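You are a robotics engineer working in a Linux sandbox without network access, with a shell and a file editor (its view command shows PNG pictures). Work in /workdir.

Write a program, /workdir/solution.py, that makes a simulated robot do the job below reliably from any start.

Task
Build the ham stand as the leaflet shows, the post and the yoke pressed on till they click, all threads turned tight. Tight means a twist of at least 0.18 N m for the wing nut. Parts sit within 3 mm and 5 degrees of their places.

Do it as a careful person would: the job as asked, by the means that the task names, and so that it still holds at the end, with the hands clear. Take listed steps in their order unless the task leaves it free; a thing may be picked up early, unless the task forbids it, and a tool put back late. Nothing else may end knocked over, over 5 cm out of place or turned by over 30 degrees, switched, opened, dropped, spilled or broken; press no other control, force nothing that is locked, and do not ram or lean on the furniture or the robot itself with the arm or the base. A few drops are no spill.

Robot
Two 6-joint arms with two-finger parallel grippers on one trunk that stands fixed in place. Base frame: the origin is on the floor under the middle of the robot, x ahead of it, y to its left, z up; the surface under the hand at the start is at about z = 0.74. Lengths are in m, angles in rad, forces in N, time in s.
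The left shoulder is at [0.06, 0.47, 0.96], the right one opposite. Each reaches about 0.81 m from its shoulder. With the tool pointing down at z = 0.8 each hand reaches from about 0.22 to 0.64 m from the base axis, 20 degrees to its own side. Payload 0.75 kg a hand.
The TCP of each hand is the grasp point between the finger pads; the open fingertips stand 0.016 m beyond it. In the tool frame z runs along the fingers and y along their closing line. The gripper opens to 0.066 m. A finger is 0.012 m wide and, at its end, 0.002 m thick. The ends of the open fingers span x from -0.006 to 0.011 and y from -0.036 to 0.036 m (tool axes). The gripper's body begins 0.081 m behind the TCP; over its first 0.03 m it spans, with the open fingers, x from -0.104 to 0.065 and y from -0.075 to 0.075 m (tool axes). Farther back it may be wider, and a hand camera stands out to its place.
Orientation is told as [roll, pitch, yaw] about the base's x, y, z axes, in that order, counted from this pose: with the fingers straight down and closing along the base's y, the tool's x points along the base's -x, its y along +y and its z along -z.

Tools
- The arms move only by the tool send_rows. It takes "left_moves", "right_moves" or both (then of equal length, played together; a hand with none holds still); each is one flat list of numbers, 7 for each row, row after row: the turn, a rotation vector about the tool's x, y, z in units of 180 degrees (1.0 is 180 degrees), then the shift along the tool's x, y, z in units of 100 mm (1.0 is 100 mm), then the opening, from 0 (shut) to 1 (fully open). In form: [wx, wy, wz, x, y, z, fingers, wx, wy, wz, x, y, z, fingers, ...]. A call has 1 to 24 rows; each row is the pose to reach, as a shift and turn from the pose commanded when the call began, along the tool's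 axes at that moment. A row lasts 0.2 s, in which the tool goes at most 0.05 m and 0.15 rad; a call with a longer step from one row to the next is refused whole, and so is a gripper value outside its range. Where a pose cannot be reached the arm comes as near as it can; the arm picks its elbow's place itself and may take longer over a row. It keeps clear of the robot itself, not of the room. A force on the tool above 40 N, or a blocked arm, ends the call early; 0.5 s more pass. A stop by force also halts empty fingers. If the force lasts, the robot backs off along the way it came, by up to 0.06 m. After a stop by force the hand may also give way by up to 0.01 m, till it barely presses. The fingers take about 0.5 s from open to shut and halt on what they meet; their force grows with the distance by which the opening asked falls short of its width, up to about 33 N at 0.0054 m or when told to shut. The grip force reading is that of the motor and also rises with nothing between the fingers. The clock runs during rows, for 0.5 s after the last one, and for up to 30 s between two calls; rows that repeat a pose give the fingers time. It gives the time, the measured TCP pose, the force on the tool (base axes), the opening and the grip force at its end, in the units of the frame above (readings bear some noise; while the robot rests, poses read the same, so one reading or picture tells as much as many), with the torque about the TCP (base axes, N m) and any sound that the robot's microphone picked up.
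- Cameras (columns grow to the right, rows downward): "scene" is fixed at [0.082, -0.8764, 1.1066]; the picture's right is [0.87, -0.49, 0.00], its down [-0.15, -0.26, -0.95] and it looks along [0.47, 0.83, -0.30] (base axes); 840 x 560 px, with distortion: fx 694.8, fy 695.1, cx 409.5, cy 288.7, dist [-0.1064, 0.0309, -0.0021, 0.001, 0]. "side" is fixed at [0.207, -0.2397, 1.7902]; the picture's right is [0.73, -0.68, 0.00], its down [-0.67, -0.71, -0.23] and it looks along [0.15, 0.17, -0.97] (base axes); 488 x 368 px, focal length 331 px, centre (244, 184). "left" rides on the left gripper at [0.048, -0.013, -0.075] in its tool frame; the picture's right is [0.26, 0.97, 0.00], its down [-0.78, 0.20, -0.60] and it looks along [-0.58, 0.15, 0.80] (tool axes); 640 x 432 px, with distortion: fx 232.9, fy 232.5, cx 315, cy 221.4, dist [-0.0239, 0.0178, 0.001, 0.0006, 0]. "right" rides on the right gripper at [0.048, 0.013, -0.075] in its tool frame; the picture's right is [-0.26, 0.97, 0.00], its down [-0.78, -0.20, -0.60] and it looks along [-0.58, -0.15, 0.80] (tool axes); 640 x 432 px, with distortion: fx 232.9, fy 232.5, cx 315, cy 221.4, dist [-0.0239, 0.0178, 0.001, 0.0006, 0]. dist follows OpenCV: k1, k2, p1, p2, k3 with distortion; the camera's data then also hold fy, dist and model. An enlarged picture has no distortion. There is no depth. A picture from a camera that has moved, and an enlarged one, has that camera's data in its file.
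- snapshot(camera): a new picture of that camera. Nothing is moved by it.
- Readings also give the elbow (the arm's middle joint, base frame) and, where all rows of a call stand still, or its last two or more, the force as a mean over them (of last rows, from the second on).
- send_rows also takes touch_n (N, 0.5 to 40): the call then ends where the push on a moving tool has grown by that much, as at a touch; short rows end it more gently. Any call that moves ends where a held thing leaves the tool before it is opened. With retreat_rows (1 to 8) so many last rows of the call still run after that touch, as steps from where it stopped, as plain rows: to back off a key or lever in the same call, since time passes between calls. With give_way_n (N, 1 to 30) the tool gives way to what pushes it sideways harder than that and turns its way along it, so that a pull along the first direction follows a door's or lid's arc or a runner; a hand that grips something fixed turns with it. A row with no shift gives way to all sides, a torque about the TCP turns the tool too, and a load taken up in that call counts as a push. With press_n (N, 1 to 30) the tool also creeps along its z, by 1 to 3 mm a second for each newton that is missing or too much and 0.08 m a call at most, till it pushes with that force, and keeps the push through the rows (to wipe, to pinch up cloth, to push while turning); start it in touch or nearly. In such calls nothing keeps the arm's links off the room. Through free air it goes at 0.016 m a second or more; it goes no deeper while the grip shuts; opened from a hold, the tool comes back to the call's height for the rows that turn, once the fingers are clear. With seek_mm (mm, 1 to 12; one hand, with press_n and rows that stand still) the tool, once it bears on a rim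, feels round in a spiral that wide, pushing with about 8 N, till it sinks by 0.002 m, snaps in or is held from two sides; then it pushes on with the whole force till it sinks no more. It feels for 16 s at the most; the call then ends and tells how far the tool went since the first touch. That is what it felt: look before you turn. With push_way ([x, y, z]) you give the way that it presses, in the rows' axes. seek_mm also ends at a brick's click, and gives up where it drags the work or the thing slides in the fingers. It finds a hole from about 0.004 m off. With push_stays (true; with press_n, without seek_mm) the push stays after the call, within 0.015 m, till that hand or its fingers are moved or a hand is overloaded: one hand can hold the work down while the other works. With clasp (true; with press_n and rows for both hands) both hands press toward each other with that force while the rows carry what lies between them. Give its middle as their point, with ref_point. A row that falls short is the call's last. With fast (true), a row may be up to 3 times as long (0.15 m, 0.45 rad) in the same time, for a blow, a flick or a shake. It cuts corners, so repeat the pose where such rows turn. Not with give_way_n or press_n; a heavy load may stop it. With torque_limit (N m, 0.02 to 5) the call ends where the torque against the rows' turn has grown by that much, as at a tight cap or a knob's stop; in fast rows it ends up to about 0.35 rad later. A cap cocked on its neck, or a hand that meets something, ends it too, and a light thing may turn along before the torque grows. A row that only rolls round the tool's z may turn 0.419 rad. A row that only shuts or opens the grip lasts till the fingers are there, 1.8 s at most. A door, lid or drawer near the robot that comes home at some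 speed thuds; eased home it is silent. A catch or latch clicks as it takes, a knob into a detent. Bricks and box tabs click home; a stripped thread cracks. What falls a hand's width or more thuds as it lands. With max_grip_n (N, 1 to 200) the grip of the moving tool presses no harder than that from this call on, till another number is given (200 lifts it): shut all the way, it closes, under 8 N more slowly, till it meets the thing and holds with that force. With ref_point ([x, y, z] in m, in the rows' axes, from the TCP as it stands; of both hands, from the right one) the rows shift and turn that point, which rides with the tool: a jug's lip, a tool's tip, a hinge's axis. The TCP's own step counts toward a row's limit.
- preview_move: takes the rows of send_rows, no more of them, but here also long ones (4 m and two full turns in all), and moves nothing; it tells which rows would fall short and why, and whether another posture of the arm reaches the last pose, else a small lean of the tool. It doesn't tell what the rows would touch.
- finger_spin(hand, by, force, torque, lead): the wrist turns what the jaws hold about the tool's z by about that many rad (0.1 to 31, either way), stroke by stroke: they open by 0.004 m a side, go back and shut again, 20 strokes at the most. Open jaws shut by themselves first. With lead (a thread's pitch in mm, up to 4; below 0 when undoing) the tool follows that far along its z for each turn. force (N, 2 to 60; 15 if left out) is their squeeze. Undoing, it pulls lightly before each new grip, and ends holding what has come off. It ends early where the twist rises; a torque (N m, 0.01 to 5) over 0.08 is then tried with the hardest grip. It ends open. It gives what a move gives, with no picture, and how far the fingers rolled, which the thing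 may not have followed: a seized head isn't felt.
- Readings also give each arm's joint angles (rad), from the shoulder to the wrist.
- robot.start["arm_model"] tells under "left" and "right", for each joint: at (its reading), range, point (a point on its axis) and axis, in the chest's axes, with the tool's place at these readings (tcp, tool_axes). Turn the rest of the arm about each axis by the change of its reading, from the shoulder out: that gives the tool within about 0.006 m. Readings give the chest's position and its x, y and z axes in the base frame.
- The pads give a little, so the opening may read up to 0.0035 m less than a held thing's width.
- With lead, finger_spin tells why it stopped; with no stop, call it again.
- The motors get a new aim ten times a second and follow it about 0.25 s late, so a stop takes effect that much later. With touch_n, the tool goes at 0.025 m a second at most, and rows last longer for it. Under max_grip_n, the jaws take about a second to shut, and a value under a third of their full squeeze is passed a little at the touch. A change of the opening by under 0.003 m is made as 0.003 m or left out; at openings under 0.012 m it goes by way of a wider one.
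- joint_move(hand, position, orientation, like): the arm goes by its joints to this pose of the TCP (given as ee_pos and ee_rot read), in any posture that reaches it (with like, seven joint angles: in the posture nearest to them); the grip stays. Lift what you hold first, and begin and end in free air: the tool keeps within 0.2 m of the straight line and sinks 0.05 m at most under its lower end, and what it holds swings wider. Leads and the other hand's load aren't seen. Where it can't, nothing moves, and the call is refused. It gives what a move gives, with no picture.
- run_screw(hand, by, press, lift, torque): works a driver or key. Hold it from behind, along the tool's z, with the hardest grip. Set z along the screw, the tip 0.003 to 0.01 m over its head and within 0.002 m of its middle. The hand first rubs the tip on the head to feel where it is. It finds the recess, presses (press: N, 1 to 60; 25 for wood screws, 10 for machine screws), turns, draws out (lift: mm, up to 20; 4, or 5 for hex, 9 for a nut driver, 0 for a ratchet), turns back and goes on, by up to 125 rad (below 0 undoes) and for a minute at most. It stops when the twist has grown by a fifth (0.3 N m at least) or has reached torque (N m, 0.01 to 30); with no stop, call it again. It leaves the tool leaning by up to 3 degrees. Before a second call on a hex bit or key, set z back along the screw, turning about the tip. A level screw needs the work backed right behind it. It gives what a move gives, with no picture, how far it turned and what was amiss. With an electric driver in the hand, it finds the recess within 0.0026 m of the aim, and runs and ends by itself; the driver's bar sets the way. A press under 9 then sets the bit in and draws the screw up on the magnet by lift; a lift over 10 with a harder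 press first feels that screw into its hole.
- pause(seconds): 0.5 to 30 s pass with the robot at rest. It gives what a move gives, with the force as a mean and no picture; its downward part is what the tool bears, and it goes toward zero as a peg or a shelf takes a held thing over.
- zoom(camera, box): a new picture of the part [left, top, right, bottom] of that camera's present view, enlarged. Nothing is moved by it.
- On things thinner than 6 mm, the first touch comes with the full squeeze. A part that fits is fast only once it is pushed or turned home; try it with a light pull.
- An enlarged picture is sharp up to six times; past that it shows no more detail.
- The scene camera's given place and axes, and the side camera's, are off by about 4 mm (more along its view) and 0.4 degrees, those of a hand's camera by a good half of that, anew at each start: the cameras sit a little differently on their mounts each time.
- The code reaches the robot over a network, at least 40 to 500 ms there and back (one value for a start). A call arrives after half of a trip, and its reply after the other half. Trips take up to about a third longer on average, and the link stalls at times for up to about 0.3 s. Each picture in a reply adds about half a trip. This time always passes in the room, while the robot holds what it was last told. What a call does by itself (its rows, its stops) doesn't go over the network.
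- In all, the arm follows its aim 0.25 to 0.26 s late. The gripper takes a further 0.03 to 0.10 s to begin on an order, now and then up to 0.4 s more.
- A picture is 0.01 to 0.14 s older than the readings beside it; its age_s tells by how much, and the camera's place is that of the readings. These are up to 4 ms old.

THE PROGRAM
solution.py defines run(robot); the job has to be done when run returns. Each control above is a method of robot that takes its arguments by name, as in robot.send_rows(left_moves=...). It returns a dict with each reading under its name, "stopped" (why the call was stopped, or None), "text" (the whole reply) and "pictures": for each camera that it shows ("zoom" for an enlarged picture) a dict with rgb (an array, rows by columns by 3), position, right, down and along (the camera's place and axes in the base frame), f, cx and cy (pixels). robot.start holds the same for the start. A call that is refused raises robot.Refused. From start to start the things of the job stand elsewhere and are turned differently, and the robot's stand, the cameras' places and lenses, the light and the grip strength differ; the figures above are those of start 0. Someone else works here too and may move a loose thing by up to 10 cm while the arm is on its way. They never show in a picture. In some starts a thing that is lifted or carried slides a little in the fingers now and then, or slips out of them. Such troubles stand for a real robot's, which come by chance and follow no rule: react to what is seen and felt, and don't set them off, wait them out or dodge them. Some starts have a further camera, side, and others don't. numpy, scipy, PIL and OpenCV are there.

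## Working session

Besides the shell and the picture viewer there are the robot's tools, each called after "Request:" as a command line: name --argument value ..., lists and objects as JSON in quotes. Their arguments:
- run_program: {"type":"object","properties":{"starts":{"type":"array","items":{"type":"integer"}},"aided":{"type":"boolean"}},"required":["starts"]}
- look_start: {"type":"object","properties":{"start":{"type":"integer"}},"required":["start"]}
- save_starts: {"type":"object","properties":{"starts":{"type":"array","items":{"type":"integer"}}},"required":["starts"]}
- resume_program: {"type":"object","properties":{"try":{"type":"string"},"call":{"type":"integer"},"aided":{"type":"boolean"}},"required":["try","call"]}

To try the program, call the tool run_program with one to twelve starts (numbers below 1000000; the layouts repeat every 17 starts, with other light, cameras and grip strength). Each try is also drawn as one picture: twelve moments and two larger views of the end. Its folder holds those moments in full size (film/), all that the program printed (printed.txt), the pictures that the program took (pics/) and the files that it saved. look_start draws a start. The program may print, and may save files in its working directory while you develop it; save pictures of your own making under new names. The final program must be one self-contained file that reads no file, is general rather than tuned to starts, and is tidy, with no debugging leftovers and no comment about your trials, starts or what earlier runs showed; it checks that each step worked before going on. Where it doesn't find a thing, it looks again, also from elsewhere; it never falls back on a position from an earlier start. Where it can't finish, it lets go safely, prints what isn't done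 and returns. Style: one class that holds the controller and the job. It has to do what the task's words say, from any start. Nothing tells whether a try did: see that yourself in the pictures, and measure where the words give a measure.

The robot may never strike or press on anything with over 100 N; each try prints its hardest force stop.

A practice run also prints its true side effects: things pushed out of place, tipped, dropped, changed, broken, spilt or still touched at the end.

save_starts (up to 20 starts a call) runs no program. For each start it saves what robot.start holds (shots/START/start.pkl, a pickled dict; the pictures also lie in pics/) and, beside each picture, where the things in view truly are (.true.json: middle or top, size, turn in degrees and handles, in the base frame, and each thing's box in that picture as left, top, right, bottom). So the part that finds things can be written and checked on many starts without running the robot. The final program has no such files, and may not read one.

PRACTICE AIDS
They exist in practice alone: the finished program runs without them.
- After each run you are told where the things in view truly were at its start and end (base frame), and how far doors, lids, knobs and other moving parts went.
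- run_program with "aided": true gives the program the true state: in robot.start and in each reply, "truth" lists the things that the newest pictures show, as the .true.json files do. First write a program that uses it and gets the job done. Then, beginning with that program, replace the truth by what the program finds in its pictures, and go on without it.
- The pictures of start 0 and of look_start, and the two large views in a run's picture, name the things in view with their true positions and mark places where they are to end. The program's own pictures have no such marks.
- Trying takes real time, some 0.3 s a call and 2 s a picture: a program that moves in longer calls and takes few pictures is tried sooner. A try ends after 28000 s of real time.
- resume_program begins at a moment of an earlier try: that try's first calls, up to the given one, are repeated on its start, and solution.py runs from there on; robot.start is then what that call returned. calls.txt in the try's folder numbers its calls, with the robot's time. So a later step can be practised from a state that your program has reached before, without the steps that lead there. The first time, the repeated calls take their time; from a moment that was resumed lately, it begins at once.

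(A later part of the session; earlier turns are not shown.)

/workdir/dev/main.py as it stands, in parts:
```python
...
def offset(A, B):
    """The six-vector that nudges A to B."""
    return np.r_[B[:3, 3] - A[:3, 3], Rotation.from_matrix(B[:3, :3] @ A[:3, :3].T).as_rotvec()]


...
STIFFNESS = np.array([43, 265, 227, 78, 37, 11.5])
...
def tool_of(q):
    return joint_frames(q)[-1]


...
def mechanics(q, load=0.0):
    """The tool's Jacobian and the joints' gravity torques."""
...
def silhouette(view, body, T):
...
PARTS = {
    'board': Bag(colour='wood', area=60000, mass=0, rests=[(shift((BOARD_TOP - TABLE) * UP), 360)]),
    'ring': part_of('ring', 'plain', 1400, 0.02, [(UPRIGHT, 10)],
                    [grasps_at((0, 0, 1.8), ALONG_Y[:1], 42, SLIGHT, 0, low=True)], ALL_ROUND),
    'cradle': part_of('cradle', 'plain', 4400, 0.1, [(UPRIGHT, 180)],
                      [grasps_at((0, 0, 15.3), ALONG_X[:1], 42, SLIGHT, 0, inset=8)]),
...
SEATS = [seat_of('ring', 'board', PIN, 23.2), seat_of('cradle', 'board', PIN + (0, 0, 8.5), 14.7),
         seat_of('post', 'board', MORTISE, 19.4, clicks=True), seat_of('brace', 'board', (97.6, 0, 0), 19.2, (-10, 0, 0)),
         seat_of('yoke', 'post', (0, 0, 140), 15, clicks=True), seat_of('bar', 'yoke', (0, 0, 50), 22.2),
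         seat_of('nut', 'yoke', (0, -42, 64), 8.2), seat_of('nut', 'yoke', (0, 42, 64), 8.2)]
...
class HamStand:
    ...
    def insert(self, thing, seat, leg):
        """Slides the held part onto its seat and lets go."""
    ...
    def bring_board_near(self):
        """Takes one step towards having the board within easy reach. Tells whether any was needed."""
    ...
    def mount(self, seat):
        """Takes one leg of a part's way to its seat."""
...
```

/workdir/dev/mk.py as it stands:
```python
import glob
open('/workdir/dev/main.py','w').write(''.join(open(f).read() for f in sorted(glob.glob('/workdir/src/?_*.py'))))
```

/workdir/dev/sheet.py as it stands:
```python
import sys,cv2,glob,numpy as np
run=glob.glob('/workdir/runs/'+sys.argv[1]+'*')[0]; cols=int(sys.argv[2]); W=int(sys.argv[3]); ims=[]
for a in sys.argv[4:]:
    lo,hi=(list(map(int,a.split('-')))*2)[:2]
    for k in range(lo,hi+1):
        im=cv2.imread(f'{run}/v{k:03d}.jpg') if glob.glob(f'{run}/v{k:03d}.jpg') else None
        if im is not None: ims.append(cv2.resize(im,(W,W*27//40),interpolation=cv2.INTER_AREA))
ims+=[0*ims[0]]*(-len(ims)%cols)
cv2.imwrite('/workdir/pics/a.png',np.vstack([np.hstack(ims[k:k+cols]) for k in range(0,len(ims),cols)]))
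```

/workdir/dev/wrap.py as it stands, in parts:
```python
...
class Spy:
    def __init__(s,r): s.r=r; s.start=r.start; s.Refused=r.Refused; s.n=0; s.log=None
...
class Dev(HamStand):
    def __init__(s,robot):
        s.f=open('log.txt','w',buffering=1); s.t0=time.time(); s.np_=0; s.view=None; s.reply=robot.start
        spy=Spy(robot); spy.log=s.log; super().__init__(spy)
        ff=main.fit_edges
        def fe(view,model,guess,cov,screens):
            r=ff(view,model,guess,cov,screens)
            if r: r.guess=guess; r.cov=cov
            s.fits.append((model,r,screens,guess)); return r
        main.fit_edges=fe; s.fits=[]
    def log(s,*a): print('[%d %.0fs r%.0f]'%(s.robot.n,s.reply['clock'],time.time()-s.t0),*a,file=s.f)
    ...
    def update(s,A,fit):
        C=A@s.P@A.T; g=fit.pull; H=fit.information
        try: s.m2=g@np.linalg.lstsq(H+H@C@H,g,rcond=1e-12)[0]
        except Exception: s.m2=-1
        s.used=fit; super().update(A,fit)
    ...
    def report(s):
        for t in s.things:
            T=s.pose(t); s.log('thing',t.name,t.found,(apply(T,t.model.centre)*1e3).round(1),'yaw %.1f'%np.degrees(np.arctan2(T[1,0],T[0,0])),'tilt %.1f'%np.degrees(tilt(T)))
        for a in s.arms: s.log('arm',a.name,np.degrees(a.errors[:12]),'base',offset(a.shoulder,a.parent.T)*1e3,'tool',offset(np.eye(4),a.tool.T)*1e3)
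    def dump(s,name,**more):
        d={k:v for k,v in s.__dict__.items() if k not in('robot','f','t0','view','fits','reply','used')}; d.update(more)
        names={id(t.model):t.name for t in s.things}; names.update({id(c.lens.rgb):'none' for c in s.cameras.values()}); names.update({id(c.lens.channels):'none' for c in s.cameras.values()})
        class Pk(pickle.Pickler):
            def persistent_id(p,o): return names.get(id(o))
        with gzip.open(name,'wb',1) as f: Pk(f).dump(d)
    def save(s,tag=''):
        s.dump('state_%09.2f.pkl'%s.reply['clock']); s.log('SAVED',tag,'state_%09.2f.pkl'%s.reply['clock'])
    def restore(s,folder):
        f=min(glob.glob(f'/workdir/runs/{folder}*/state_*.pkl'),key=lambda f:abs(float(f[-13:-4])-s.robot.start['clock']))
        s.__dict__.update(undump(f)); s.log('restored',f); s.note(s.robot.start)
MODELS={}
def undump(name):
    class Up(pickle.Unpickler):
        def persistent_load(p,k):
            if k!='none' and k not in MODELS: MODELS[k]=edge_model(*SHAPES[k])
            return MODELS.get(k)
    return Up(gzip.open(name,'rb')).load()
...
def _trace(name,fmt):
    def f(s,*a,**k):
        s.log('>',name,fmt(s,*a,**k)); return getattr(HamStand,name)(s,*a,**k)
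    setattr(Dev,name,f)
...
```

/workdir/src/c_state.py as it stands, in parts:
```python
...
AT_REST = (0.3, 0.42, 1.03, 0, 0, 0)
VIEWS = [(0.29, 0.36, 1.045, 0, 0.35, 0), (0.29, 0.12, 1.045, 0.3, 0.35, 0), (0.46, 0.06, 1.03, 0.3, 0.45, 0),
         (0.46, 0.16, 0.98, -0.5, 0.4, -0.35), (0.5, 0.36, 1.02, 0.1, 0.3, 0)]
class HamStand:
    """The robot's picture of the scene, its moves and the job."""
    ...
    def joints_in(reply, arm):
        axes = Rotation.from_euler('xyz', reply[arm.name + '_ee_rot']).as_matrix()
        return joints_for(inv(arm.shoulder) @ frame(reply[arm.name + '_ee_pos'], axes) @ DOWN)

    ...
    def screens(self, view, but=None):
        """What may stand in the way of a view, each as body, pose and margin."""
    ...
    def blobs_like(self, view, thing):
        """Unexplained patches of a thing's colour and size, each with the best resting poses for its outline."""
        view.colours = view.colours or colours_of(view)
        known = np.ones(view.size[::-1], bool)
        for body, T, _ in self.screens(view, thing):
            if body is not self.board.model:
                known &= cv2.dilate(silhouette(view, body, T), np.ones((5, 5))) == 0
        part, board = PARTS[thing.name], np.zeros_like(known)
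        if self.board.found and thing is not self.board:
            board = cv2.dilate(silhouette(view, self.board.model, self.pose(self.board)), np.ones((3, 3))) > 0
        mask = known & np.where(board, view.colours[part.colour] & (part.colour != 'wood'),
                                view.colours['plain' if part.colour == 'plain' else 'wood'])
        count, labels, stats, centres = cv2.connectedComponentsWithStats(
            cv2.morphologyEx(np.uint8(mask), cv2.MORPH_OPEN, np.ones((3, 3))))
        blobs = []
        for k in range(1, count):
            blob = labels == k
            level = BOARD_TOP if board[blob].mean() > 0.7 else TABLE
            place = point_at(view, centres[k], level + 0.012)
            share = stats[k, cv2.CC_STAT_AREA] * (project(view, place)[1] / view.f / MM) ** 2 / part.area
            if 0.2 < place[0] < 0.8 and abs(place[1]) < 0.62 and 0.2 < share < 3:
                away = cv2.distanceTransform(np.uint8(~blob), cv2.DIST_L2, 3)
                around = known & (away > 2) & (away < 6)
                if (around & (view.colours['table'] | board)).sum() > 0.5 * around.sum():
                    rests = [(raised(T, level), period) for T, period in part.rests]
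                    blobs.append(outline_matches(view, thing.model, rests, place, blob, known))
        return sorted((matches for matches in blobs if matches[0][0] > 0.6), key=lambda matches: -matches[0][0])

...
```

View /workdir/pics/a.png

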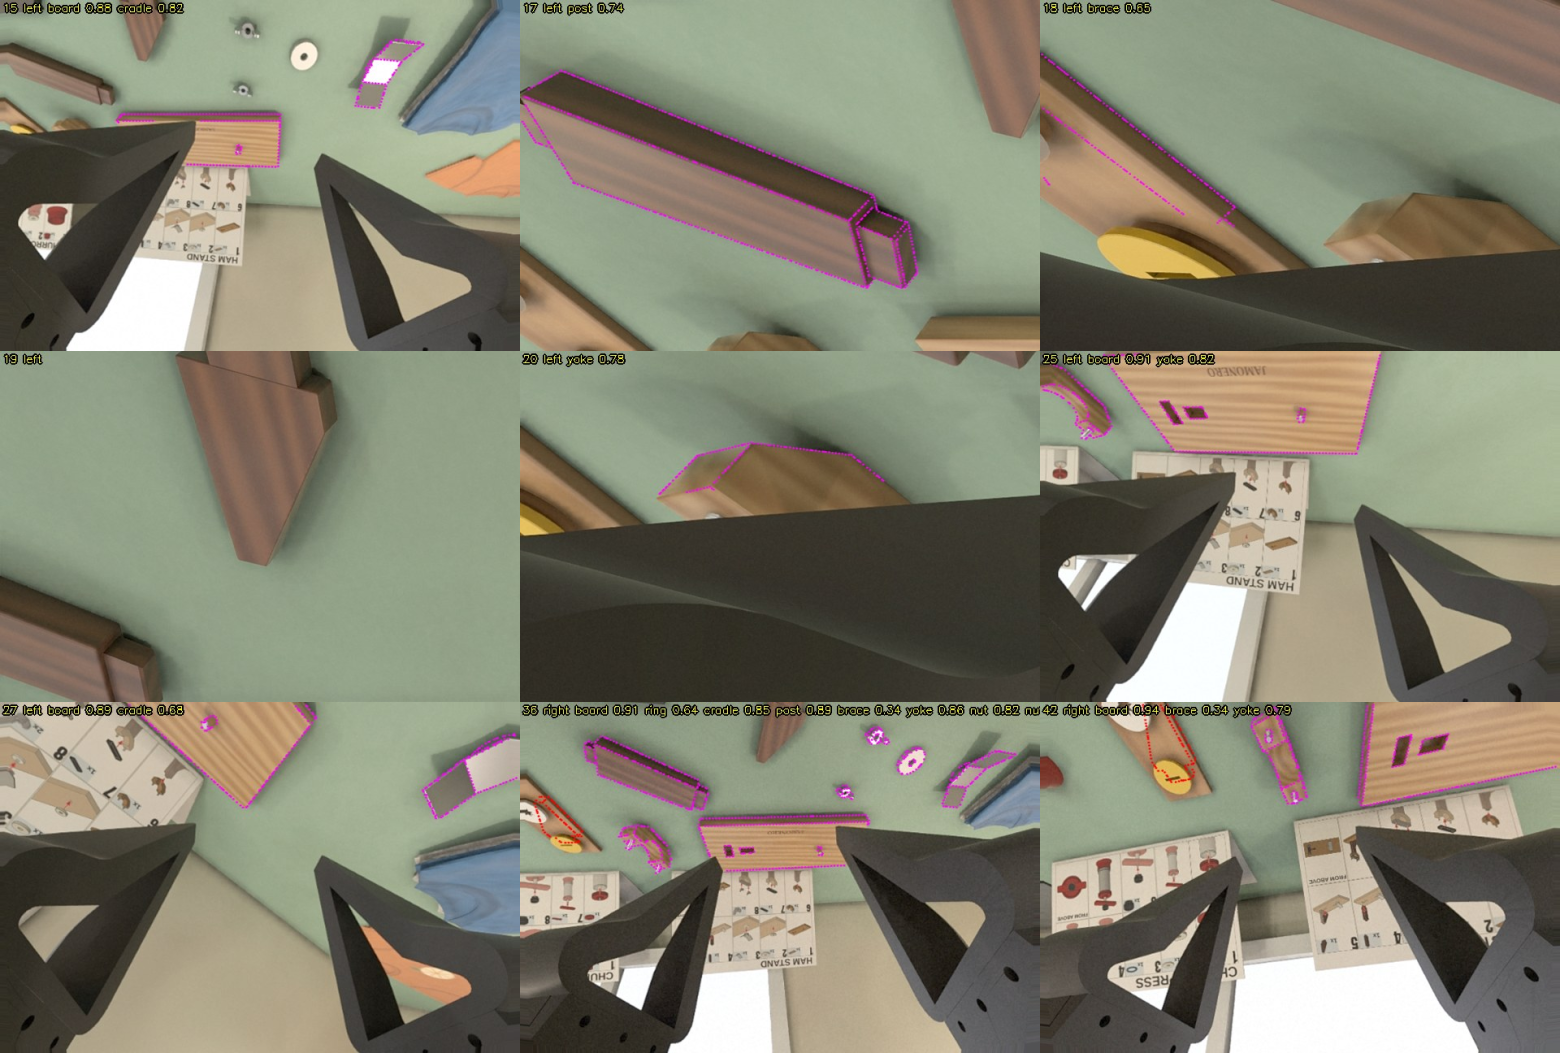

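```bash
cd /workdir; python3 - <<'E'
p='src/c_state.py'; s=open(p).read()
a=s.index("VIEWS = ["); b=s.index("\n\n",a)
s=s[:a]+"VIEWS = [(0.27, 0.36, 1.04, 0, 0.2, 0), (0.27, 0.1, 1.04, 0.2, 0.2, 0), (0.45, 0.1, 1.03, 0.2, 0.25, 0),\n         (0.48, 0.38, 1.03, 0, 0.25, 0)]"+s[b:]
s=s.replace('''                away = cv2.distanceTransform(np.uint8(~blob), cv2.DIST_L2, 3)
                around = known & (away > 2) & (away < 6)
                if (around & (view.colours['table'] | board)).sum() > 0.5 * around.sum():
''','''                away = cv2.distanceTransform(np.pad(np.uint8(~blob), 6, constant_values=1), cv2.DIST_L2, 3)
                if clear[(away > 2) & (away < 6)].mean() > (0.4 if thing is self.board else 0.7):
''')
s=s.replace('''        blobs = []
        for k in range(1, count):''','''        blobs, clear = [], np.pad((view.colours['table'] | board) & known | ~known & ~hands, 6)
        for k in range(1, count):''')
s=s.replace('''        known = np.ones(view.size[::-1], bool)
        for body, T, _ in self.screens(view, thing):
            if body is not self.board.model:
                known &= cv2.dilate(silhouette(view, body, T), np.ones((5, 5))) == 0
''','''        known, hands = np.ones(view.size[::-1], bool), np.zeros(view.size[::-1], bool)
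        for body, T, margin in self.screens(view, thing):
            if body is not self.board.model:
                covered = cv2.dilate(silhouette(view, body, T), np.ones((5, 5))) > 0
                known, hands = known & ~covered, hands | covered & (margin > 0)
''')
open(p,'w').write(s)
E
python3 dev/mk.py
cat > solution.py <<'E'
import sys; sys.path.insert(0,'/workdir/dev')
from wrap import *
def run(robot):
    s=Dev(robot)
    try:
        s.restore('011_start5')
        while s.bring_board_near(): s.save('slid')
        for seat in SEATS[:2]:
            while not any(t.seat is seat for t in s.things): s.mount(seat); s.save(seat.kind)
    except Exception: traceback.print_exc(file=sys.stdout)
    s.report()
E
tail -3 runs/011_start5/calls.txt | cut -c1-200
```

```text
40 54.8 s snapshot
41 58.2 s send_rows
42 58.3 s snapshot
```

Request:
resume_program --try "011_start5" --call 42

```text
start 5: the program crashed; ended at 58 s after 0 calls; force stops 0; side effects: none; picture: runs/012_start5/film.png
truly, at the start (base frame, m): ham stand board middle [0.56, 0.042, 0.764], turned -85.0 degrees; glide ring middle [0.528, 0.321, 0.744], turned -22.0 degrees; swivel cradle middle [0.395, 0.358, 0.76], turned 127.0 degrees; wooden brace middle [0.354, 0.044, 0.749], turned -117.0 degrees; clamp bar middle [0.386, -0.29, 0.747], turned -69.0 degrees; wooden post middle [0.355, -0.132, 0.754], turned -86.0 degrees; hoof yoke middle [0.589, -0.273, 0.756], turned -103.0 degrees; wing nut middle [0.336, 0.26, 0.751], turned 162.0 degrees; wing nut middle [0.535, 0.406, 0.751], turned -141.0 degrees; sealing ring middle [0.375, -0.44, 0.76], turned 90.0 degrees; star disc middle [0.46, -0.44, 0.761], turned 90.0 degrees; disc board middle [0.46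, -0.44, 0.749], turned -90.0 degrees
truly, at the end (base frame, m): ham stand board middle [0.56, 0.042, 0.764], turned -85.0 degrees; glide ring middle [0.528, 0.321, 0.744], turned -22.0 degrees; swivel cradle middle [0.395, 0.358, 0.76], turned 127.0 degrees; wooden brace middle [0.354, 0.044, 0.749], turned -117.0 degrees; clamp bar middle [0.386, -0.29, 0.747], turned -69.0 degrees; wooden post middle [0.355, -0.132, 0.754], turned -86.0 degrees; hoof yoke middle [0.589, -0.273, 0.756], turned -103.0 degrees; wing nut middle [0.336, 0.26, 0.751], turned 162.0 degrees; wing nut middle [0.535, 0.406, 0.751], turned -141.0 degrees; sealing ring middle [0.375, -0.44, 0.76], turned 90.0 degrees; star disc middle [0.46, -0.44, 0.761], turned 90.0 degrees; folded blue t-shirt middle [0.4, 0.575, 0.771], turned -89.0 degrees; handle knob middle [0.365, -0.57, 0.749], turned 90.0 degrees; disc board middle [0.46, -0.44, 0.749], turned -90.0 degrees; folded white t-shirt middle [0.41, 0.579, 0.75], turned -91.0 degrees; ribbon disc middle [0.545, -0.44, 0.761], turned 90.0 degrees
Traceback (most recent call last):
  File "solution.py", line 4, in run
    s=Dev(robot)
  File "/workdir/dev/wrap.py", line 19, in __init__
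    spy=Spy(robot); spy.log=s.log; super().__init__(spy)
                                   ~~~~~~~~~~~~~~~~^^^^^
  File "/workdir/dev/main.py", line 619, in __init__
    self.arms = [self.add_arm(name) for name in SIDES]
                 ~~~~~~~~~~~~^^^^^^
  File "/workdir/dev/main.py", line 647, in add_arm
    arm.camera = self.add_camera(name, arm, spread(2.2, 0.25))
                 ~~~~~~~~~~~~~~~^^^^^^^^^^^^^^^^^^^^^^^^^^^^^^
  File "/workdir/dev/main.py", line 651, in add_camera
    lens = view_of(self.robot.start['pictures'][name])
                   ~~~~~~~~~~~~~~~~~~~~~~~~~~~~^^^^^^
KeyError: 'left'
```

```bash
cd /workdir; python3 - <<'E'
p='dev/wrap.py'; s=open(p).read()
s=s.replace('''    def __init__(s,robot):
        s.f=open''','''    def __init__(s,robot,run=None,call=None):
        s.f=open''')
s=s.replace('''spy.log=s.log; super().__init__(spy)
''','''spy.log=s.log
        if run:
            s.robot=spy; spy.n=call; s.__dict__.update(undump(glob.glob(f'/workdir/runs/{run}*/state{call:03d}.pkl')[0])); s.view=None
        else: super().__init__(spy)
''')
a=s.index("    def save(s,tag"); b=s.index("MODELS={}")
s=s[:a]+'''    def save(s,tag='',**more):
        s.dump('state%03d.pkl'%s.robot.n,**more); s.log('SAVED',tag)
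'''+s[b:]
s=s.replace("('robot','f','t0','view','fits','reply','used')}; d.update(more)","('robot','f','t0','view','fits','used','args','shot')}; d.update(more); d['reply']={k:v for k,v in s.reply.items() if k!='pictures'}")
s=s.replace("s.log('>',name,fmt(s,*a,**k)); return","s.log('>',name,fmt(s,*a,**k)); s.dump('state%03d.pkl'%s.robot.n,args=[SEATS.index(x) if isinstance(x,Bag) and hasattr(x,'carrier') else x for x in a]); return")
s=s.replace("        class Pk(pickle.Pickler):","        names.update({id(x):k for k,x in enumerate(SEATS)})\n        class Pk(pickle.Pickler):")
s=s.replace("            if k!='none' and k not in MODELS","            if isinstance(k,int): return SEATS[k]\n            if k!='none' and k not in MODELS")
s=s.replace("args=[SEATS.index(x) if isinstance(x,Bag) and hasattr(x,'carrier') else x for x in a]","args=a")
open(p,'w').write(s)
E
cp runs/011_start5/state_000058.20.pkl runs/011_start5/state042.pkl
cat > solution.py <<'E'
import sys; sys.path.insert(0,'/workdir/dev')
from wrap import *
def run(robot):
    s=Dev(robot,'011_start5',42)
    try:
        while s.bring_board_near(): s.save('slid')
        for seat in SEATS[:2]:
            while not any(t.seat is seat for t in s.things): s.mount(seat); s.save(seat.kind)
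    except Exception: traceback.print_exc(file=sys.stdout)
    s.report()
E
```

```text
(no output)
```

Request:
resume_program --try "011_start5" --call 42

```text
start 5: the program ran to its end; ended at 193 s after 76 calls; force stops 0; side effects: ham board is still touched; picture: runs/013_start5/film.png
truly, at the start (base frame, m): ham stand board middle [0.56, 0.042, 0.764], turned -85.0 degrees; glide ring middle [0.528, 0.321, 0.744], turned -22.0 degrees; swivel cradle middle [0.395, 0.358, 0.76], turned 127.0 degrees; wooden brace middle [0.354, 0.044, 0.749], turned -117.0 degrees; clamp bar middle [0.386, -0.29, 0.747], turned -69.0 degrees; wooden post middle [0.355, -0.132, 0.754], turned -86.0 degrees; hoof yoke middle [0.589, -0.273, 0.756], turned -103.0 degrees; wing nut middle [0.336, 0.26, 0.751], turned 162.0 degrees; wing nut middle [0.535, 0.406, 0.751], turned -141.0 degrees; sealing ring middle [0.375, -0.44, 0.76], turned 90.0 degrees; star disc middle [0.46, -0.44, 0.761], turned 90.0 degrees; disc board middle [0.46, -0.44, 0.749], turned -90.0 degrees
truly, at the end (base frame, m): ham stand board middle [0.559, 0.043, 0.764], turned -85.0 degrees; glide ring middle [0.528, 0.321, 0.744], turned -22.0 degrees; swivel cradle middle [0.395, 0.358, 0.76], turned 127.0 degrees; wooden brace middle [0.281, 0.177, 0.749], turned 35.0 degrees; clamp bar middle [0.386, -0.29, 0.747], turned -69.0 degrees; wooden post middle [0.485, -0.3, 0.754], turned -100.0 degrees; hoof yoke middle [0.589, -0.273, 0.756], turned -103.0 degrees; wing nut middle [0.336, 0.26, 0.751], turned 162.0 degrees; wing nut middle [0.535, 0.406, 0.751], turned -141.0 degrees; leaflet middle [0.796, -0.042, 0.873], turned -93.0 degrees; ribbon disc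 middle [0.545, -0.44, 0.761], turned 90.0 degrees; star disc middle [0.46, -0.44, 0.761], turned 90.0 degrees; disc board middle [0.46, -0.44, 0.749], turned -90.0 degrees; sealing ring middle [0.375, -0.44, 0.76], turned 90.0 degrees
Traceback (most recent call last):
  File "solution.py", line 6, in run
    while s.bring_board_near(): s.save('slid')
          ~~~~~~~~~~~~~~~~~~^^
  File "/workdir/dev/main.py", line 1430, in bring_board_near
    self.slide(stage.path)
    ~~~~~~~~~~^^^^^^^^^^^^
  File "/workdir/dev/wrap.py", line 99, in f
    s.log('>',name,fmt(s,*a,**k)); s.dump('state%03d.pkl'%s.robot.n,args=a); return getattr(HamStand,name)(s,*a,**k)
                                                                                    ~~~~~~~~~~~~~~~~~~~~~~^^^^^^^^^^
  File "/workdir/dev/main.py", line 1378, in slide
    raise RuntimeError('the fingers missed the board')
RuntimeError: the fingers missed the board
```

```bash
cd /workdir; cut -c1-190 runs/013_start5/log.txt | grep -v "^.* thing "; python3 dev/sheet.py 013_start5 5 320 43-120
```

```text
[42 58s r5] > pick post right (np.int64(1), np.int64(60)) legs 1 last 1 goal [ 0.49 -0.23  0.75] lean 10
[43 69s r14]   follow right miss [ 2.  -1.7 -0.2 -1.2 -2.2  0.9] mm [0.  0.9 0.8] F [-2.3, -1.1, -1.6]
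[44 69s r15]    v44 right post 0.87 n 299 d [ 3.1  1.5 -0.3  0.1 -0.2  0.1] m2 3 
[45 71s r17]   follow right miss [-0.7 -2.5 -1.2  1.   3.8  1.7] mm [0.2 0.1 1.3] F [2.3, 1.4, -2.3]
[46 71s r18]    v46 right post 0.89 n 272 d [ 0.2  0.2 -0.   0.1  0.   0. ] m2 0 
[47 74s r20]   follow right miss [-3.   1.5  5.   0.7  2.7 -1.5] mm [-1.1 -2.8 -1.8] F [-1.1, -2.8, -2.7]
[48 74s r22]    v48 right post 0.88 n 272 d [ 0.2  0.   0.2  0.1 -0.  -0. ] m2 0 
[49 76s r24]   follow right miss [ 0.1 -4.4  1.7  0.5 -5.   4.6] mm [0.9 0.8 1.7] F [0.3, 0.1, -1.6]
[49 76s r24]    trim [-0.4  1.3  0.7  0.4 -0.4  0.1] -> [-1.  -0.8 -1.2 -0.3 -0.2  0.4] [ 0. -4.  2. 11. -8. -4.]
[50 76s r25]    v50 right post 0.90 n 264 d [-0.2 -0.1 -0.3 -0.   0.1  0. ] m2 1 
[51 79s r26]   follow right miss [ 2.3 -5.6  3.8 -5.3  2.6 -1.2] mm [-1.1 -0.5  1.5] F [-2.1, -2.5, -1.4]
[51 79s r26]    trim [-2.6 -2.3 -1.4 -0.3 -0.   0.4] -> [ 1.1  0.5 -1.4  0.3 -0.3 -0.4] [ 2. -6. 10. -5.  8. -7.]
[52 79s r27]    v52 right post 0.91 n 265 d [-0.1  0.3  0.2  0.  -0.   0. ] m2 1 
[53 81s r29]   follow right miss [-0.4 -4.2 -2.9 -3.6  0.4  3.3] mm [1.8 0.9 2.5] F [-0.3, -1.5, -1.2]
[53 81s r29]    trim [-0.6 -1.  -1.5  0.3 -0.4 -0.4] -> [-1.8 -1.  -2.5  0.1  0.1 -0. ] [-0. -4.  4. -4. -9.  7.]
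[54 82s r32]    set_fingers right ask 0.0 gap 49.5 F 22.6
[55 84s r35]   follow right miss [ 1.1 -4.7  3.1 -0.9 -1.8 -3.3] mm [-0.4  0.1  1.3] F [0.6, -0.3, -2.4]
[56 84s r36]    v56 right post 0.85 n 264 d [ 0.1 -0.1 -0.2 -0.1  0.1  0.1] m2 0 
[56 84s r36] > set_down post
[57 89s r42]   follow right miss [ 1.6  0.6 -9.9 -0.8  2.1 -2.5] mm [2.9 1.6 2.1] F [1.4, 0.6, -2.4]
[58 89s r43]    v58 right post 0.83 n 267 d [ 0.  0. -0.  0. -0.  0.] m2 0 
[59 89s r45]    v59 right board 0.89 n 222 d [-0.1  0.1  0.4  0.  -0.   0. ] m2 0 
[59 89s r45]    v59 right yoke 0.69 0.70 n 89 d [-0.1 -1.  -0.2  0.1  0.2 -0.1] m2 6 
[59 89s r45]    v59 right bar 0.92 n 234 d [ 0.1  0.   0.   0.   0.1 -0.1] m2 1 
[59 89s r45]    v59 right nut 0.91 n 16 d [ 0.6 -0.  -0.6 -0.  -0.  -0. ] m2 2 
[60 92s r48]   follow right miss [ 1.1 -1.2  4.8  1.1  3.3 -1.6] mm [-2.5 -0.  -0.6] F [-5.4, -2.0, -2.8]
[61 94s r52]   follow right miss [ 1.4 -1.2 -8.2 -2.  -3.8  6. ] mm [4.  1.5 2.5] F [4.7, 1.9, -1.8]
[63 97s r55]    set_fingers right ask 66.0 gap 66.1 F 0.0
[64 99s r57]   follow right miss [ 0.5  2.9 -9.2 -3.1  2.8  2.9] mm [2.4 0.6 1. ] F [3.2, 0.4, -2.3]
[65 99s r58]    v65 right post 0.89 n 276 d [ 1.9 -0.2 -0.6 -0.   0.1  0. ] m2 1 
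[65 99s r59] > pick brace left (np.int64(0), np.int64(52)) legs 1 last 1 goal [0.3  0.15 0.75] lean 0
[66 104s r63]   follow right miss [-0.1 -6.1 -4.4  3.7  1.2 -1. ] mm [0.2 0.8 2.8] F [-0.4, 1.1, 0.4]
[68 113s r71]   follow left miss [ 3.4 16.9 -9.6 -0.8 -0.9 -2.9] mm [ 1.9 -0.1 -5.8] F [4.9, -9.3, -2.5]
[69 113s r72]    v69 left brace 0.73 n 384 d [-0.1 -0.7 -0.3 -0.1  0.1  0. ] m2 0 
[70 115s r75]   follow left miss [2.7 6.3 9.9 1.8 1.2 0.3] mm [-1.4  5.  -5.6] F [-0.4, 0.5, -3.4]
[71 115s r75]    v71 left brace 0.81 n 363 d [-0.2  0.2 -0.3  0.   0.   0. ] m2 0 
[72 118s r78]   follow left miss [ 2.8  2.  -5.1  1.7  0.1  1.2] mm [ 2.2 -0.4  0.3] F [1.0, 0.0, -1.3]
[73 118s r79]    v73 left brace 0.80 n 372 d [-0.2 -0.   0.1  0.   0.  -0. ] m2 0 
[74 120s r81]   follow left miss [ 1.   5.4 -5.9  5.  -0.9 -1.2] mm [ 1.8 -0.4 -1.2] F [4.9, -6.2, -2.5]
[74 120s r81]    trim [-0.6 -0.9 -1.5  0.1  0.2 -0.1] -> [-1.8  0.2  1.1  0.5  0.4 -0. ] [  1.   5.  -0.  -1. -13.   3.]
[75 120s r81]    v75 left brace 0.80 n 362 d [-0.1  0.  -0.1  0.   0.  -0. ] m2 0 
[76 123s r83]   follow left miss [ 1.5  4.8 -3.9 -5.9 -1.7  0.4] mm [ 0.3 -0.8 -1.4] F [3.0, -5.0, -2.9]
[76 123s r83]    trim [-0.2 -1.2  1.   0.4  0.4 -0.1] -> [-0.3  0.7  1.4  0.8  0.  -0.3] [  1.   5.  -8. -11.   2.   4.]
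[77 123s r84]    v77 left brace 0.82 n 357 d [-0.  -0.1  0.  -0.   0.  -0. ] m2 0 
[78 125s r85]   follow left miss [ 0.4  5.1 -0.3 -4.2 -2.7 -2.1] mm [-0.5  0.  -2.4] F [5.4, -7.5, -3.1]
[78 125s r85]    trim [ 1.4 -0.6  1.3  0.7  0.  -0.4] -> [ 0.6 -0.1  2.4  0.6  0.  -0.3] [ 0.  5. -6.  1.  1.  1.]
[79 126s r86]    set_fingers left ask 0.0 gap 54.9 F 23.2
[80 128s r89]   follow left miss [ 0.3 -1.   3.5  2.2 -4.3  0. ] mm [ 0.3  0.5 -0.4] F [1.5, -1.6, -1.2]
[81 128s r90]    v81 left brace 0.81 n 358 d [ 0.9 -0.6  0.1 -0.2 -0.4 -0.4] m2 2 
[81 128s r90] > set_down brace
[83 136s r99]   follow left miss [-0.7 -0.8  3.1 -1.6 -1.   5.7] mm [-1.   0.5 -0.3] F [2.6, -4.6, -2.0]
[84 136s r99]    v84 left brace 0.84 n 354 d [-0.   0.1  0.  -0.2 -0.  -0.1] m2 1 
[85 136s r101]    v85 left board 0.90 n 180 d [-0.6 -0.7 -0.4 -0.   0.1 -0.1] m2 1 
[85 136s r101]    v85 left post 0.74 n 83 d [-0.2  0.  -0.5  0.  -0.   0.2] m2 2 
[85 136s r101]    v85 left yoke 0.62 0.61 n 21 d [-0.1 -0.2  0.  -0.  -0.  -0.1] m2 1 
[85 136s r101]    v85 left bar 0.88 n 16 d [ 0.2 -0.2  0.1 -0.  -0.   0. ] m2 3 
[85 136s r101]    v85 left nut 0.74 n 209 d [ 0.2 -0.2 -0.1 -0.   0.  -0. ] m2 0 
[86 139s r103]   follow left miss [ 2.3 -3.2  5.   0.8  5.7 -0.6] mm [-0.8  2.7  0.2] F [-4.7, 5.3, 0.0]
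[87 141s r106]   follow left miss [ 0.4 -6.7 -2.9  0.3  8.3 -1.6] mm [ 0.7 -0.7  3.2] F [-0.9, 3.2, 3.8]
[89 144s r110]    set_fingers left ask 66.0 gap 65.9 F 0.1
[90 146s r111]   follow left miss [ 0.8  0.6 -2.5 -0.9 -0.1  0.2] mm [ 0.7 -0.6  0.3] F [-0.1, 1.4, 0.3]
[91 146s r112]    v91 left brace 0.76 n 367 d [-0.2 -1.3  0.1 -0.  -0.   0. ] m2 0 
[91 146s r112] > slide [ 0.57 -0.1   0.77] -> [ 0.38 -0.12  0.77]
[92 150s r115]   follow left miss [-2.4 -5.3  2.4  3.2  3.2 -1.1] mm [-1.5  0.4  0.5] F [1.4, -0.7, 1.5]
[94 158s r121]   follow left miss [ -2.4 -10.1  13.    3.9  -3.5  -3.4] mm [-1.7  0.4  1.9] F [-6.8, 4.8, -0.4]
[95 158s r122]    v95 left board 0.91 n 315 d [-0.8  1.4 -0.1  0.2  0.1  0. ] m2 2 
[96 161s r124]   follow left miss [ 1.4  4.6 -5.8 -2.7  3.2  1.6] mm [ 0.5  0.1 -1. ] F [-3.3, 2.9, -0.3]
[97 161s r125]    v97 left board 0.86 n 247 d [-0.   0.2 -0.2  0.   0.   0. ] m2 0 
[98 163s r127]   follow left miss [  1.6  10.6 -11.1  -2.9   8.4   4.6] mm [ 0.1  0.6 -3.1] F [-1.9, 2.0, -0.7]
[99 163s r128]    v99 left board 0.80 n 199 d [-0.2 -0.   0.1  0.  -0.  -0. ] m2 1 
[100 166s r129]   follow left miss [ 0.3  9.  -6.1  1.   3.2  1.7] mm [-0.1  0.5 -3.5] F [2.8, -2.0, -3.1]
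[100 166s r129]    trim [ 1.7 -1.6  2.4 -0.2 -0.5 -0. ] -> [-0.1 -0.7  3.5 -0.2 -0.4  0.1] [  0.   9. -14.   1.   3.   2.]
[101 166s r130]    v101 left board 0.81 n 197 d [-0.2 -0.1  0.1  0.  -0.  -0. ] m2 1 
[102 168s r131]   follow left miss [ 1.   8.6  3.7 -1.8 -0.2  1.2] mm [-1.9  1.7 -6.2] F [2.7, -2.6, -3.2]
[102 168s r131]    trim [ 1.8 -1.6  3.7 -0.1 -0.4  0. ] -> [ 1.8 -1.8  6.3 -0.2 -0.8 -0. ] [ 1.  9. -9. -3.  6.  2.]
[103 168s r132]    v103 left board 0.80 n 188 d [ 0.1  0.1 -0.1  0.  -0.   0. ] m2 1 
[104 170s r133]   follow left miss [ 1.   8.1  6.1 -1.6  0.4  1.7] mm [-2.5  2.2 -6.7] F [1.1, -2.3, -1.6]
[104 170s r133]    trim [ 3.7 -2.3  6.3 -0.2 -0.9 -0. ] -> [ 2.4 -2.2  6.7 -0.3 -1.  -0. ] [  1.   8. -15.   0.   9.   2.]
[106 178s r139]   follow right miss [ 7.8 -2.1  4.  -4.6  1.2  5.2] mm [-3.   2.6  0. ] F [-6.5, -4.6, -0.1]
[107 178s r140]    v107 right board 0.95 n 321 d [-0.5 -0.5  0.8  0.  -0.1  0. ] m2 1 
[108 180s r141]   follow right miss [ -0.1  -0.1   9.1   1.  -15.7  -1.7] mm [-0.1  0.6 -2.2] F [5.2, 3.0, -0.5]
[109 180s r142]    v109 right board 0.95 n 306 d [-0.2  0.1 -0.1  0.1 -0.1  0. ] m2 1 
[110 183s r145]   follow right miss [  6.8  -7.9 -10.2  -4.5   4.2   2.3] mm [1.1 5.1 8.3] F [-8.0, -4.0, 3.4]
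[111 183s r145]    v111 right board 0.95 n 305 d [-0.1  0.1  0.2  0.  -0.1 -0. ] m2 1 
[112 185s r148]   follow right miss [  4.2  -7.3 -14.    2.4   5.   -5.3] mm [2.  5.1 8.9] F [2.8, 3.2, 5.8]
[112 185s r148]    trim [-0.7 -7.8 -9.  -0.4  0.7 -0.3] -> [-1.9 -5.1 -9.  -0.6  0.9 -0.4] [ -6.  -7.  15.   2. -14.  -5.]
[113 185s r148]    v113 right board 0.95 n 311 d [ 0.2 -0.1  0.1  0.  -0.1  0. ] m2 1 
[114 188s r150]   follow right miss [  4.6 -12.3  -3.1  -1.   -4.8  -1. ] mm [1.6 4.9 9. ] F [-3.3, -1.1, 5.1]
[114 188s r150]    trim [-1.5 -8.1 -8.9 -0.7  0.9 -0.3] -> [-1.6 -4.9 -9.1 -0.8  1.1 -0.4] [ -5. -12.  25.  -1. -19.  -2.]
[115 188s r151]    v115 right board 0.95 n 299 d [-0.3  0.1 -0.  -0.   0.   0. ] m2 1 
[116 190s r154]   follow right miss [  2.4 -14.   -1.7   2.5  -2.3  -4.2] mm [1.6 3.6 9.3] F [-10.2, -5.5, 5.0]
[116 190s r154]    trim [-1.5 -7.7 -9.1 -0.9  1.2 -0.5] -> [-1.5 -3.6 -9.4 -1.1  1.2 -0.5] [ -7. -14.  27.   2. -18.  -4.]
[117 191s r155]    set_fingers left ask 0.0 gap 9.7 F 23.1
[118 193s r158]    set_fingers right ask 0.0 gap 0.0 F 17.2
[118 193s r158] arm left [-0.26  0.6  -0.02  1.21  0.82  0.83  0.   -0.02 -0.08  0.02  0.05  0.  ] base [ 2.79  0.27  1.38 -0.63  1.8  -0.29] tool [0.24 0.83 0.23 0.45 2.5  0.32]
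[118 193s r158] arm right [-0.17 -0.73  1.02  0.39 -0.61 -1.12  0.    0.01 -0.05 -0.   -0.03  0.  ] base [ 2.27  0.38  1.16  0.39  6.7  -0.18] tool [-0.78  1.26  0.89 -0.77 -0.05 -0.51]
```

```bash
cd /workdir; ls runs/013_start5 | grep -v -E "^(snap|v)[0-9]" ; cd dev; cat > u5.py <<'E'
from wrap import *
last={}
for f in sorted(glob.glob('/workdir/runs/013_start5/snap*.pkl')):
    d=undump(f); a=d['shot'].camera.arm
    if a is None or (a.name in last and abs(last[a.name]-a.command).max()<1e-6): continue
    last[a.name]=a.command; J,t=mechanics(a.q,PARTS[a.held.name].mass if a.held else 0); r=d['reply']
    tau=J.T@np.r_[r[a.name+'_force'],r[a.name+'_ft_torque']]
    print(f[-7:-4],a.name[0],'q',a.q[:5].round(2),'c-q',((a.command-a.q)*1e3).round(0),'tau/k',(-tau/STIFFNESS*1e3).round(0),'g',t[1:5].round(1),a.way[:3])
E
python3 u5.py
```

```text
calls.txt
film
film.png
log.txt
pics
printed.txt
solution.py
state042.pkl
state056.pkl
state065.pkl
state081.pkl
state091.pkl
044 r q [0.78 0.45 1.8  0.17 0.79] c-q [ -0. -26.   0.   4.  -1.  -1.] tau/k [ -8.  -4.  -5.  -0. -11.  -4.] g [ 6.3  2.8 -0.1  0.1] [ 1  1 -1]
046 r q [0.78 0.54 1.78 0.19 0.72] c-q [  0. -26.   3.   3.  -6.  -4.] tau/k [ 9. -3.  2.  1. 10. -3.] g [ 6.6  2.7 -0.1  0.1] [ 1  1 -1]
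048 r q [0.79 0.59 1.78 0.2  0.67] c-q [  4. -28.  -3.   1.  -7.   1.] tau/k [ 10.  -7.  -8.   3. -18.   2.] g [ 6.7  2.5 -0.1  0.1] [1 1 1]
050 r q [0.79 0.59 1.77 0.21 0.67] c-q [  2. -23.  -3.   3.   0.  -7.] tau/k [ 2. -3. -2.  1. -3. -3.] g [ 6.7  2.5 -0.1  0.1] [1 1 1]
052 r q [0.79 0.59 1.77 0.2  0.68] c-q [ -0. -22.  -4.   5.  -6.  -1.] tau/k [ -0.  -5.  -8.   2. -19.   4.] g [ 6.7  2.5 -0.1  0.1] [1 1 1]
056 r q [0.79 0.52 1.76 0.18 0.75] c-q [  2. -25.  -6.   1.  -2.   1.] tau/k [ 6. -4. -3.  1. -3. -0.] g [ 7.3  3.2 -0.1  0.1] [ 1 -1 -1]
058 r q [0.31 0.54 1.72 0.2  0.8 ] c-q [ -1. -27.   3.   3.  -5.  -1.] tau/k [ 0. -3.  0. -0. 10. -2.] g [ 7.5  3.2 -0.1  0.1] [-1  1  1]
065 r q [0.29 0.49 1.72 0.2  0.85] c-q [ -1. -27.   5.   4.  -6.  -3.] tau/k [ 5. -3.  2.  1. 12.  8.] g [ 6.6  2.9 -0.1  0.1] [-1 -1 -1]
069 l q [-0.99  0.66  1.43 -0.02  1.04] c-q [ -0. -27. -11.   0.   4.   5.] tau/k [ 8.  1. 13.  3. 56. 10.] g [7.5 3.1 0.  0. ] [-1  1 -1]
071 l q [-0.99  0.71  1.47 -0.02  0.97] c-q [ -1. -20. -28.  -2.   2.   2.] tau/k [ 0. -7. -5. -1. -5.  3.] g [ 7.5  2.9  0.  -0. ] [-1  1  1]
073 l q [-0.99  0.74  1.45 -0.02  0.93] c-q [ -1. -19. -16.  -3.   2.   2.] tau/k [-8. -2. -1. -3.  0. -6.] g [7.6 2.9 0.  0. ] [-1  1 -1]
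075 l q [-0.99  0.74  1.46 -0.02  0.91] c-q [  0. -24. -13.  -8.   3.   4.] tau/k [-6.  1. 10. -3. 40. -9.] g [7.6 2.9 0.  0. ] [-1  1  1]
077 l q [-0.99  0.74  1.46 -0.03  0.91] c-q [ -0. -23. -11.   1.   4.   2.] tau/k [ 3. -1.  7.  1. 35. -2.] g [7.6 2.9 0.  0. ] [-1  1 -1]
081 l q [-0.99  0.68  1.47 -0.03  0.97] c-q [  1. -18. -16.  -2.   8.   4.] tau/k [-4. -1.  2. -0. 12. -3.] g [7.8 3.1 0.  0. ] [-1 -1 -1]
084 l q [-0.93  0.44  1.94 -0.02  0.74] c-q [  3. -19.  -5.   3.   3.  -1.] tau/k [ 5. -0.  7.  1. 25.  2.] g [6.1 2.6 0.  0. ] [ 1 -1  1]
091 l q [-0.93  0.38  1.92 -0.01  0.82] c-q [  1. -18.  -4.   1.   1.   2.] tau/k [-5.  0. -1. -2. -4. -6.] g [5.9 2.7 0.  0. ] [-1 -1 -1]
095 l q [-0.66  0.83  0.98  0.1   1.18] c-q [  4.  -3. -39.  -2.   8.   5.] tau/k [ -0.  -4. -10.   1. -45.   3.] g [ 8.5  3.5 -0.1  0.1] [-1  1 -1]
097 l q [-0.64  0.91  0.96  0.1   1.13] c-q [  0. -14. -26.   2.   6.   1.] tau/k [ -6.  -3.  -6.  -1. -24.  -2.] g [ 8.7  3.5 -0.1  0.1] [ 1  1 -1]
099 l q [-0.64  0.95  0.95  0.1   1.11] c-q [ -0. -23. -18.   1.  -2.  -2.] tau/k [ -7.  -3.  -4.  -0. -12.  -0.] g [ 8.8  3.4 -0.1  0.1] [ 1  1 -1]
101 l q [-0.64  0.95  0.95  0.1   1.1 ] c-q [  0. -24. -20.   0.   1.   0.] tau/k [ 1. -5.  0.  0. 16. -1.] g [ 8.8  3.4 -0.1  0.1] [ 1  1 -1]
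103 l q [-0.64  0.95  0.96  0.1   1.1 ] c-q [ -0. -25. -24.   2.   2.   0.] tau/k [ 7. -5. -0.  1. 14.  1.] g [ 8.7  3.4 -0.1  0.1] [ 1  1 -1]
107 r q [ 0.68  0.85  1.06 -0.25  0.96] c-q [-11. -26.  -3.   2. -10.  -7.] tau/k [ -0.  -4. -10.  -3. -37.  -4.] g [8.6 3.5 0.1 0.2] [ 1  1 -1]
109 r q [ 0.67  0.94  1.   -0.25  0.91] c-q [ -7. -31.  -5.  -1.   3.  -4.] tau/k [10.  2.  7.  3. 25. -7.] g [8.8 3.5 0.1 0.2] [-1  1 -1]
111 r q [ 0.67  0.99  0.95 -0.25  0.91] c-q [-14. -21.   7.   3. -10.  -6.] tau/k [-17.   2.  -6.  -2. -37.  -0.] g [8.9 3.5 0.1 0.2] [-1  1 -1]
113 r q [ 0.66  0.98  0.95 -0.25  0.91] c-q [-15. -19.  16.  -0. -13.  -0.] tau/k [-11.  16.  14.   4.  27.  -6.] g [8.9 3.5 0.1 0.2] [-1  1  1]
115 r q [ 0.66  0.98  0.97 -0.25  0.89] c-q [-18. -13.   9.   3.  -6.  -4.] tau/k [-17.  10.   3.   1.  -7.  12.] g [8.9 3.5 0.1 0.2] [-1  1  1]
```

```bash
cd /workdir/dev; cat > u5.py <<'E'
from wrap import *
last={}
for f in sorted(glob.glob('/workdir/runs/013_start5/snap*.pkl')):
    d=undump(f); a=d['shot'].camera.arm
    if a is None: continue
    r=d['reply']; q=HamStand.joints_in(r,a); j=np.array(r[a.name+'_joint angles'])
    print(f[-7:-4],a.name[0],'pic-read',((a.q-q)*1e3).round(0),'mm',(offset(tool_of(q),tool_of(a.q))*1e3).round(1),'angles-read',((np.delete(j,2)-q)*1e3).round(0))
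print(r['text'])
E
python3 u5.py
```

```text
044 r pic-read [ -0.   5. -10.  -2.   5.   3.] mm [ 1.7  1.2  0.2 -0.9  0.  -1.2] angles-read [-0. -1. -1. -2.  2.  1.]
046 r pic-read [  1.   5. -11.  -3.   5.   4.] mm [ 1.6  1.7  0.  -1.  -0.9 -0.5] angles-read [ 1.  0. -1. -2. -0.  1.]
048 r pic-read [  0.   4. -10.  -2.   5.   2.] mm [ 1.6  1.6  0.3  0.3 -0.7  0.2] angles-read [ 1. -0.  1. -1. -1. -1.]
050 r pic-read [ 0.  5. -9. -4.  4.  4.] mm [ 1.4  1.3 -0.1 -1.4 -0.9 -0.1] angles-read [ 1. -0. -0. -3.  1.  0.]
052 r pic-read [  0.   5. -10.  -0.   5.   2.] mm [ 1.5  1.8  0.3  0.9  0.2 -0.5] angles-read [-0.  1. -0.  1.  1. -2.]
056 r pic-read [ -0.   5. -10.   0.   4.   1.] mm [ 1.7  1.7  0.1  1.2 -0.1 -0.7] angles-read [-0. -1.  0.  0.  0. -2.]
058 r pic-read [ 2.  4. -8. -2.  4.  3.] mm [ 1.3  1.   0.2 -0.5  0.3  0.1] angles-read [-1.  0. -0. -0.  2. -1.]
059 r pic-read [ 1.  4. -8. -2.  4.  3.] mm [ 1.3  0.9  0.2 -0.7  0.3  0.3] angles-read [-1.  0. -0. -0.  2. -1.]
065 r pic-read [ 1.  4. -8. -0.  2.  3.] mm [ 1.6  1.2  0.1  0.8 -1.1 -0.7] angles-read [-1. -1.  0. -1. -0. -1.]
069 l pic-read [-2. -6. 10.  0. -5. -3.] mm [-1.6  1.   0.2 -0.3 -0.6  1. ] angles-read [ 1972.    -1.     1.    40.    -2. -5209.]
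071 l pic-read [-1. -6. 12. -0. -5. -2.] mm [-1.8  1.4  0.1  0.5  0.4  0.8] angles-read [ 1972.    -1.     2.    43.    -1. -5219.]
073 l pic-read [-2. -6. 10.  0. -4. -3.] mm [-1.8  1.2  0.2  0.6  0.3  1.3] angles-read [ 1972.    -1.     1.    44.    -1. -5220.]
075 l pic-read [-1. -5. 11.  1. -4. -3.] mm [-1.7  1.5  0.   1.3  0.2  1.5] angles-read [ 1972.    -1.     0.    44.     1. -5220.]
077 l pic-read [-2. -5. 10.  0. -4. -3.] mm [-1.7  1.3  0.1  1.1  0.4  0.9] angles-read [ 1974.    -0.     1.    64.    -1. -5223.]
081 l pic-read [-1. -5.  9.  0. -3. -3.] mm [-1.7  1.3  0.1  1.3  0.7  1. ] angles-read [ 1975.     0.    -1.    56.     1. -5219.]
084 l pic-read [-2.  1. -2. -1.  1. -3.] mm [-0.6 -1.   0.1 -0.6  0.2  1.4] angles-read [1860.    1.   -0.   35.    2.  -20.]
085 l pic-read [-2.  1. -2. -1.  1. -3.] mm [-0.6 -1.   0.1 -0.6  0.2  1.4] angles-read [1860.    1.   -0.   35.    2.  -20.]
091 l pic-read [-3.  1. -1.  1. -1. -4.] mm [-0.6 -0.9 -0.1 -0.5 -0.8  1. ] angles-read [1860.   -1.   -0.   27.   -1.   -4.]
095 l pic-read [-1. -8. 16. -1. -7. -3.] mm [-2.1  0.6 -0.1 -0.9  1.5  1.5] angles-read [ 1311.    -0.     1.  -206.    -1. -4695.]
097 l pic-read [ -0.  -8.  18.  -0. -10.  -2.] mm [-1.7  0.9 -0.4 -1.   0.   0.7] angles-read [ 1288.    -2.     3.  -201.    -4. -4707.]
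099 l pic-read [-1. -9. 18.  1. -9. -3.] mm [-1.8  0.9 -0.1  0.1  0.1  1.4] angles-read [ 1281.    -1.     2.  -204.    -2. -4712.]
101 l pic-read [ -1. -10.  19.  -1. -10.  -2.] mm [-2.1  0.8 -0.  -1.4  0.9  0.8] angles-read [ 1281.    -1.     3.  -206.    -4. -4708.]
103 l pic-read [-1. -8. 16. -0. -8. -2.] mm [-1.8  0.6 -0.  -0.4  0.7  0.3] angles-read [ 1281.    -2.     1.  -198.    -1. -4710.]
107 r pic-read [ 4.  5. -9.  0.  5.  3.] mm [-0.3  2.5  0.1  1.  -0.2 -0.1] angles-read [-0. -0.  1.  0. -1. -1.]
109 r pic-read [  4.   8. -14.  -0.   8.   4.] mm [-0.3  2.9 -0.4 -0.1  0.7 -1.2] angles-read [ 0.  1. -4. -1.  3. -1.]
111 r pic-read [  4.   6. -11.   1.   5.   3.] mm [-0.4  2.6 -0.2  1.3  0.1 -0.4] angles-read [-1. -1.  0. -0. -1. -2.]
113 r pic-read [  4.   6. -12.  -1.   5.   4.] mm [-0.2  2.9 -0.1  1.1 -1.1 -0.5] angles-read [ 1. -1.  1. -1. -1.  1.]
115 r pic-read [  5.   6. -11.  -0.   6.   3.] mm [-0.4  3.   0.   0.6 -0.6  0.4] angles-read [ 1. -0. -0.  0. -0. -1.]
clock: 187.6
left_ee_pos: [0.5445, 0.1315, 0.79]
left_ee_rot: [0.03, 0.163, -3.032]
left_force: [5.6, -3.5, -2.4]
left_ft_torque: [0.02, 0.08, 0.01]
left_finger_gap: 0.0319
left_grip_force: 0.0
left_joint angles: [0.641, 0.956, 0.0, 0.946, -0.099, 1.103, -2.356]
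left_elbow: [0.2838, 0.3029, 1.084]
right_ee_pos: [0.5753, -0.1197, 0.7831]
right_ee_rot: [-0.011, 0.373, -3.07]
right_force: [-3.3, -1.1, 5.1]
right_ft_torque: [-0.02, -0.04, 0.14]
right_finger_gap: 0.0517
right_grip_force: 0.0
right_joint angles: [0.66, 0.972, 0.0, 0.977, -0.251, 0.887, -2.428]
right_elbow: [0.282, -0.298, 1.0799]
right joints allow a turn about the tool's z of: [5.411, -0.524]
chest position: [-0.0001, 0.0001, 0.96]
chest axes: [[1.0, 0.0, 0.0001], [0.0, 1.0, -0.0001], [-0.0001, 0.0001, 1.0]]
```

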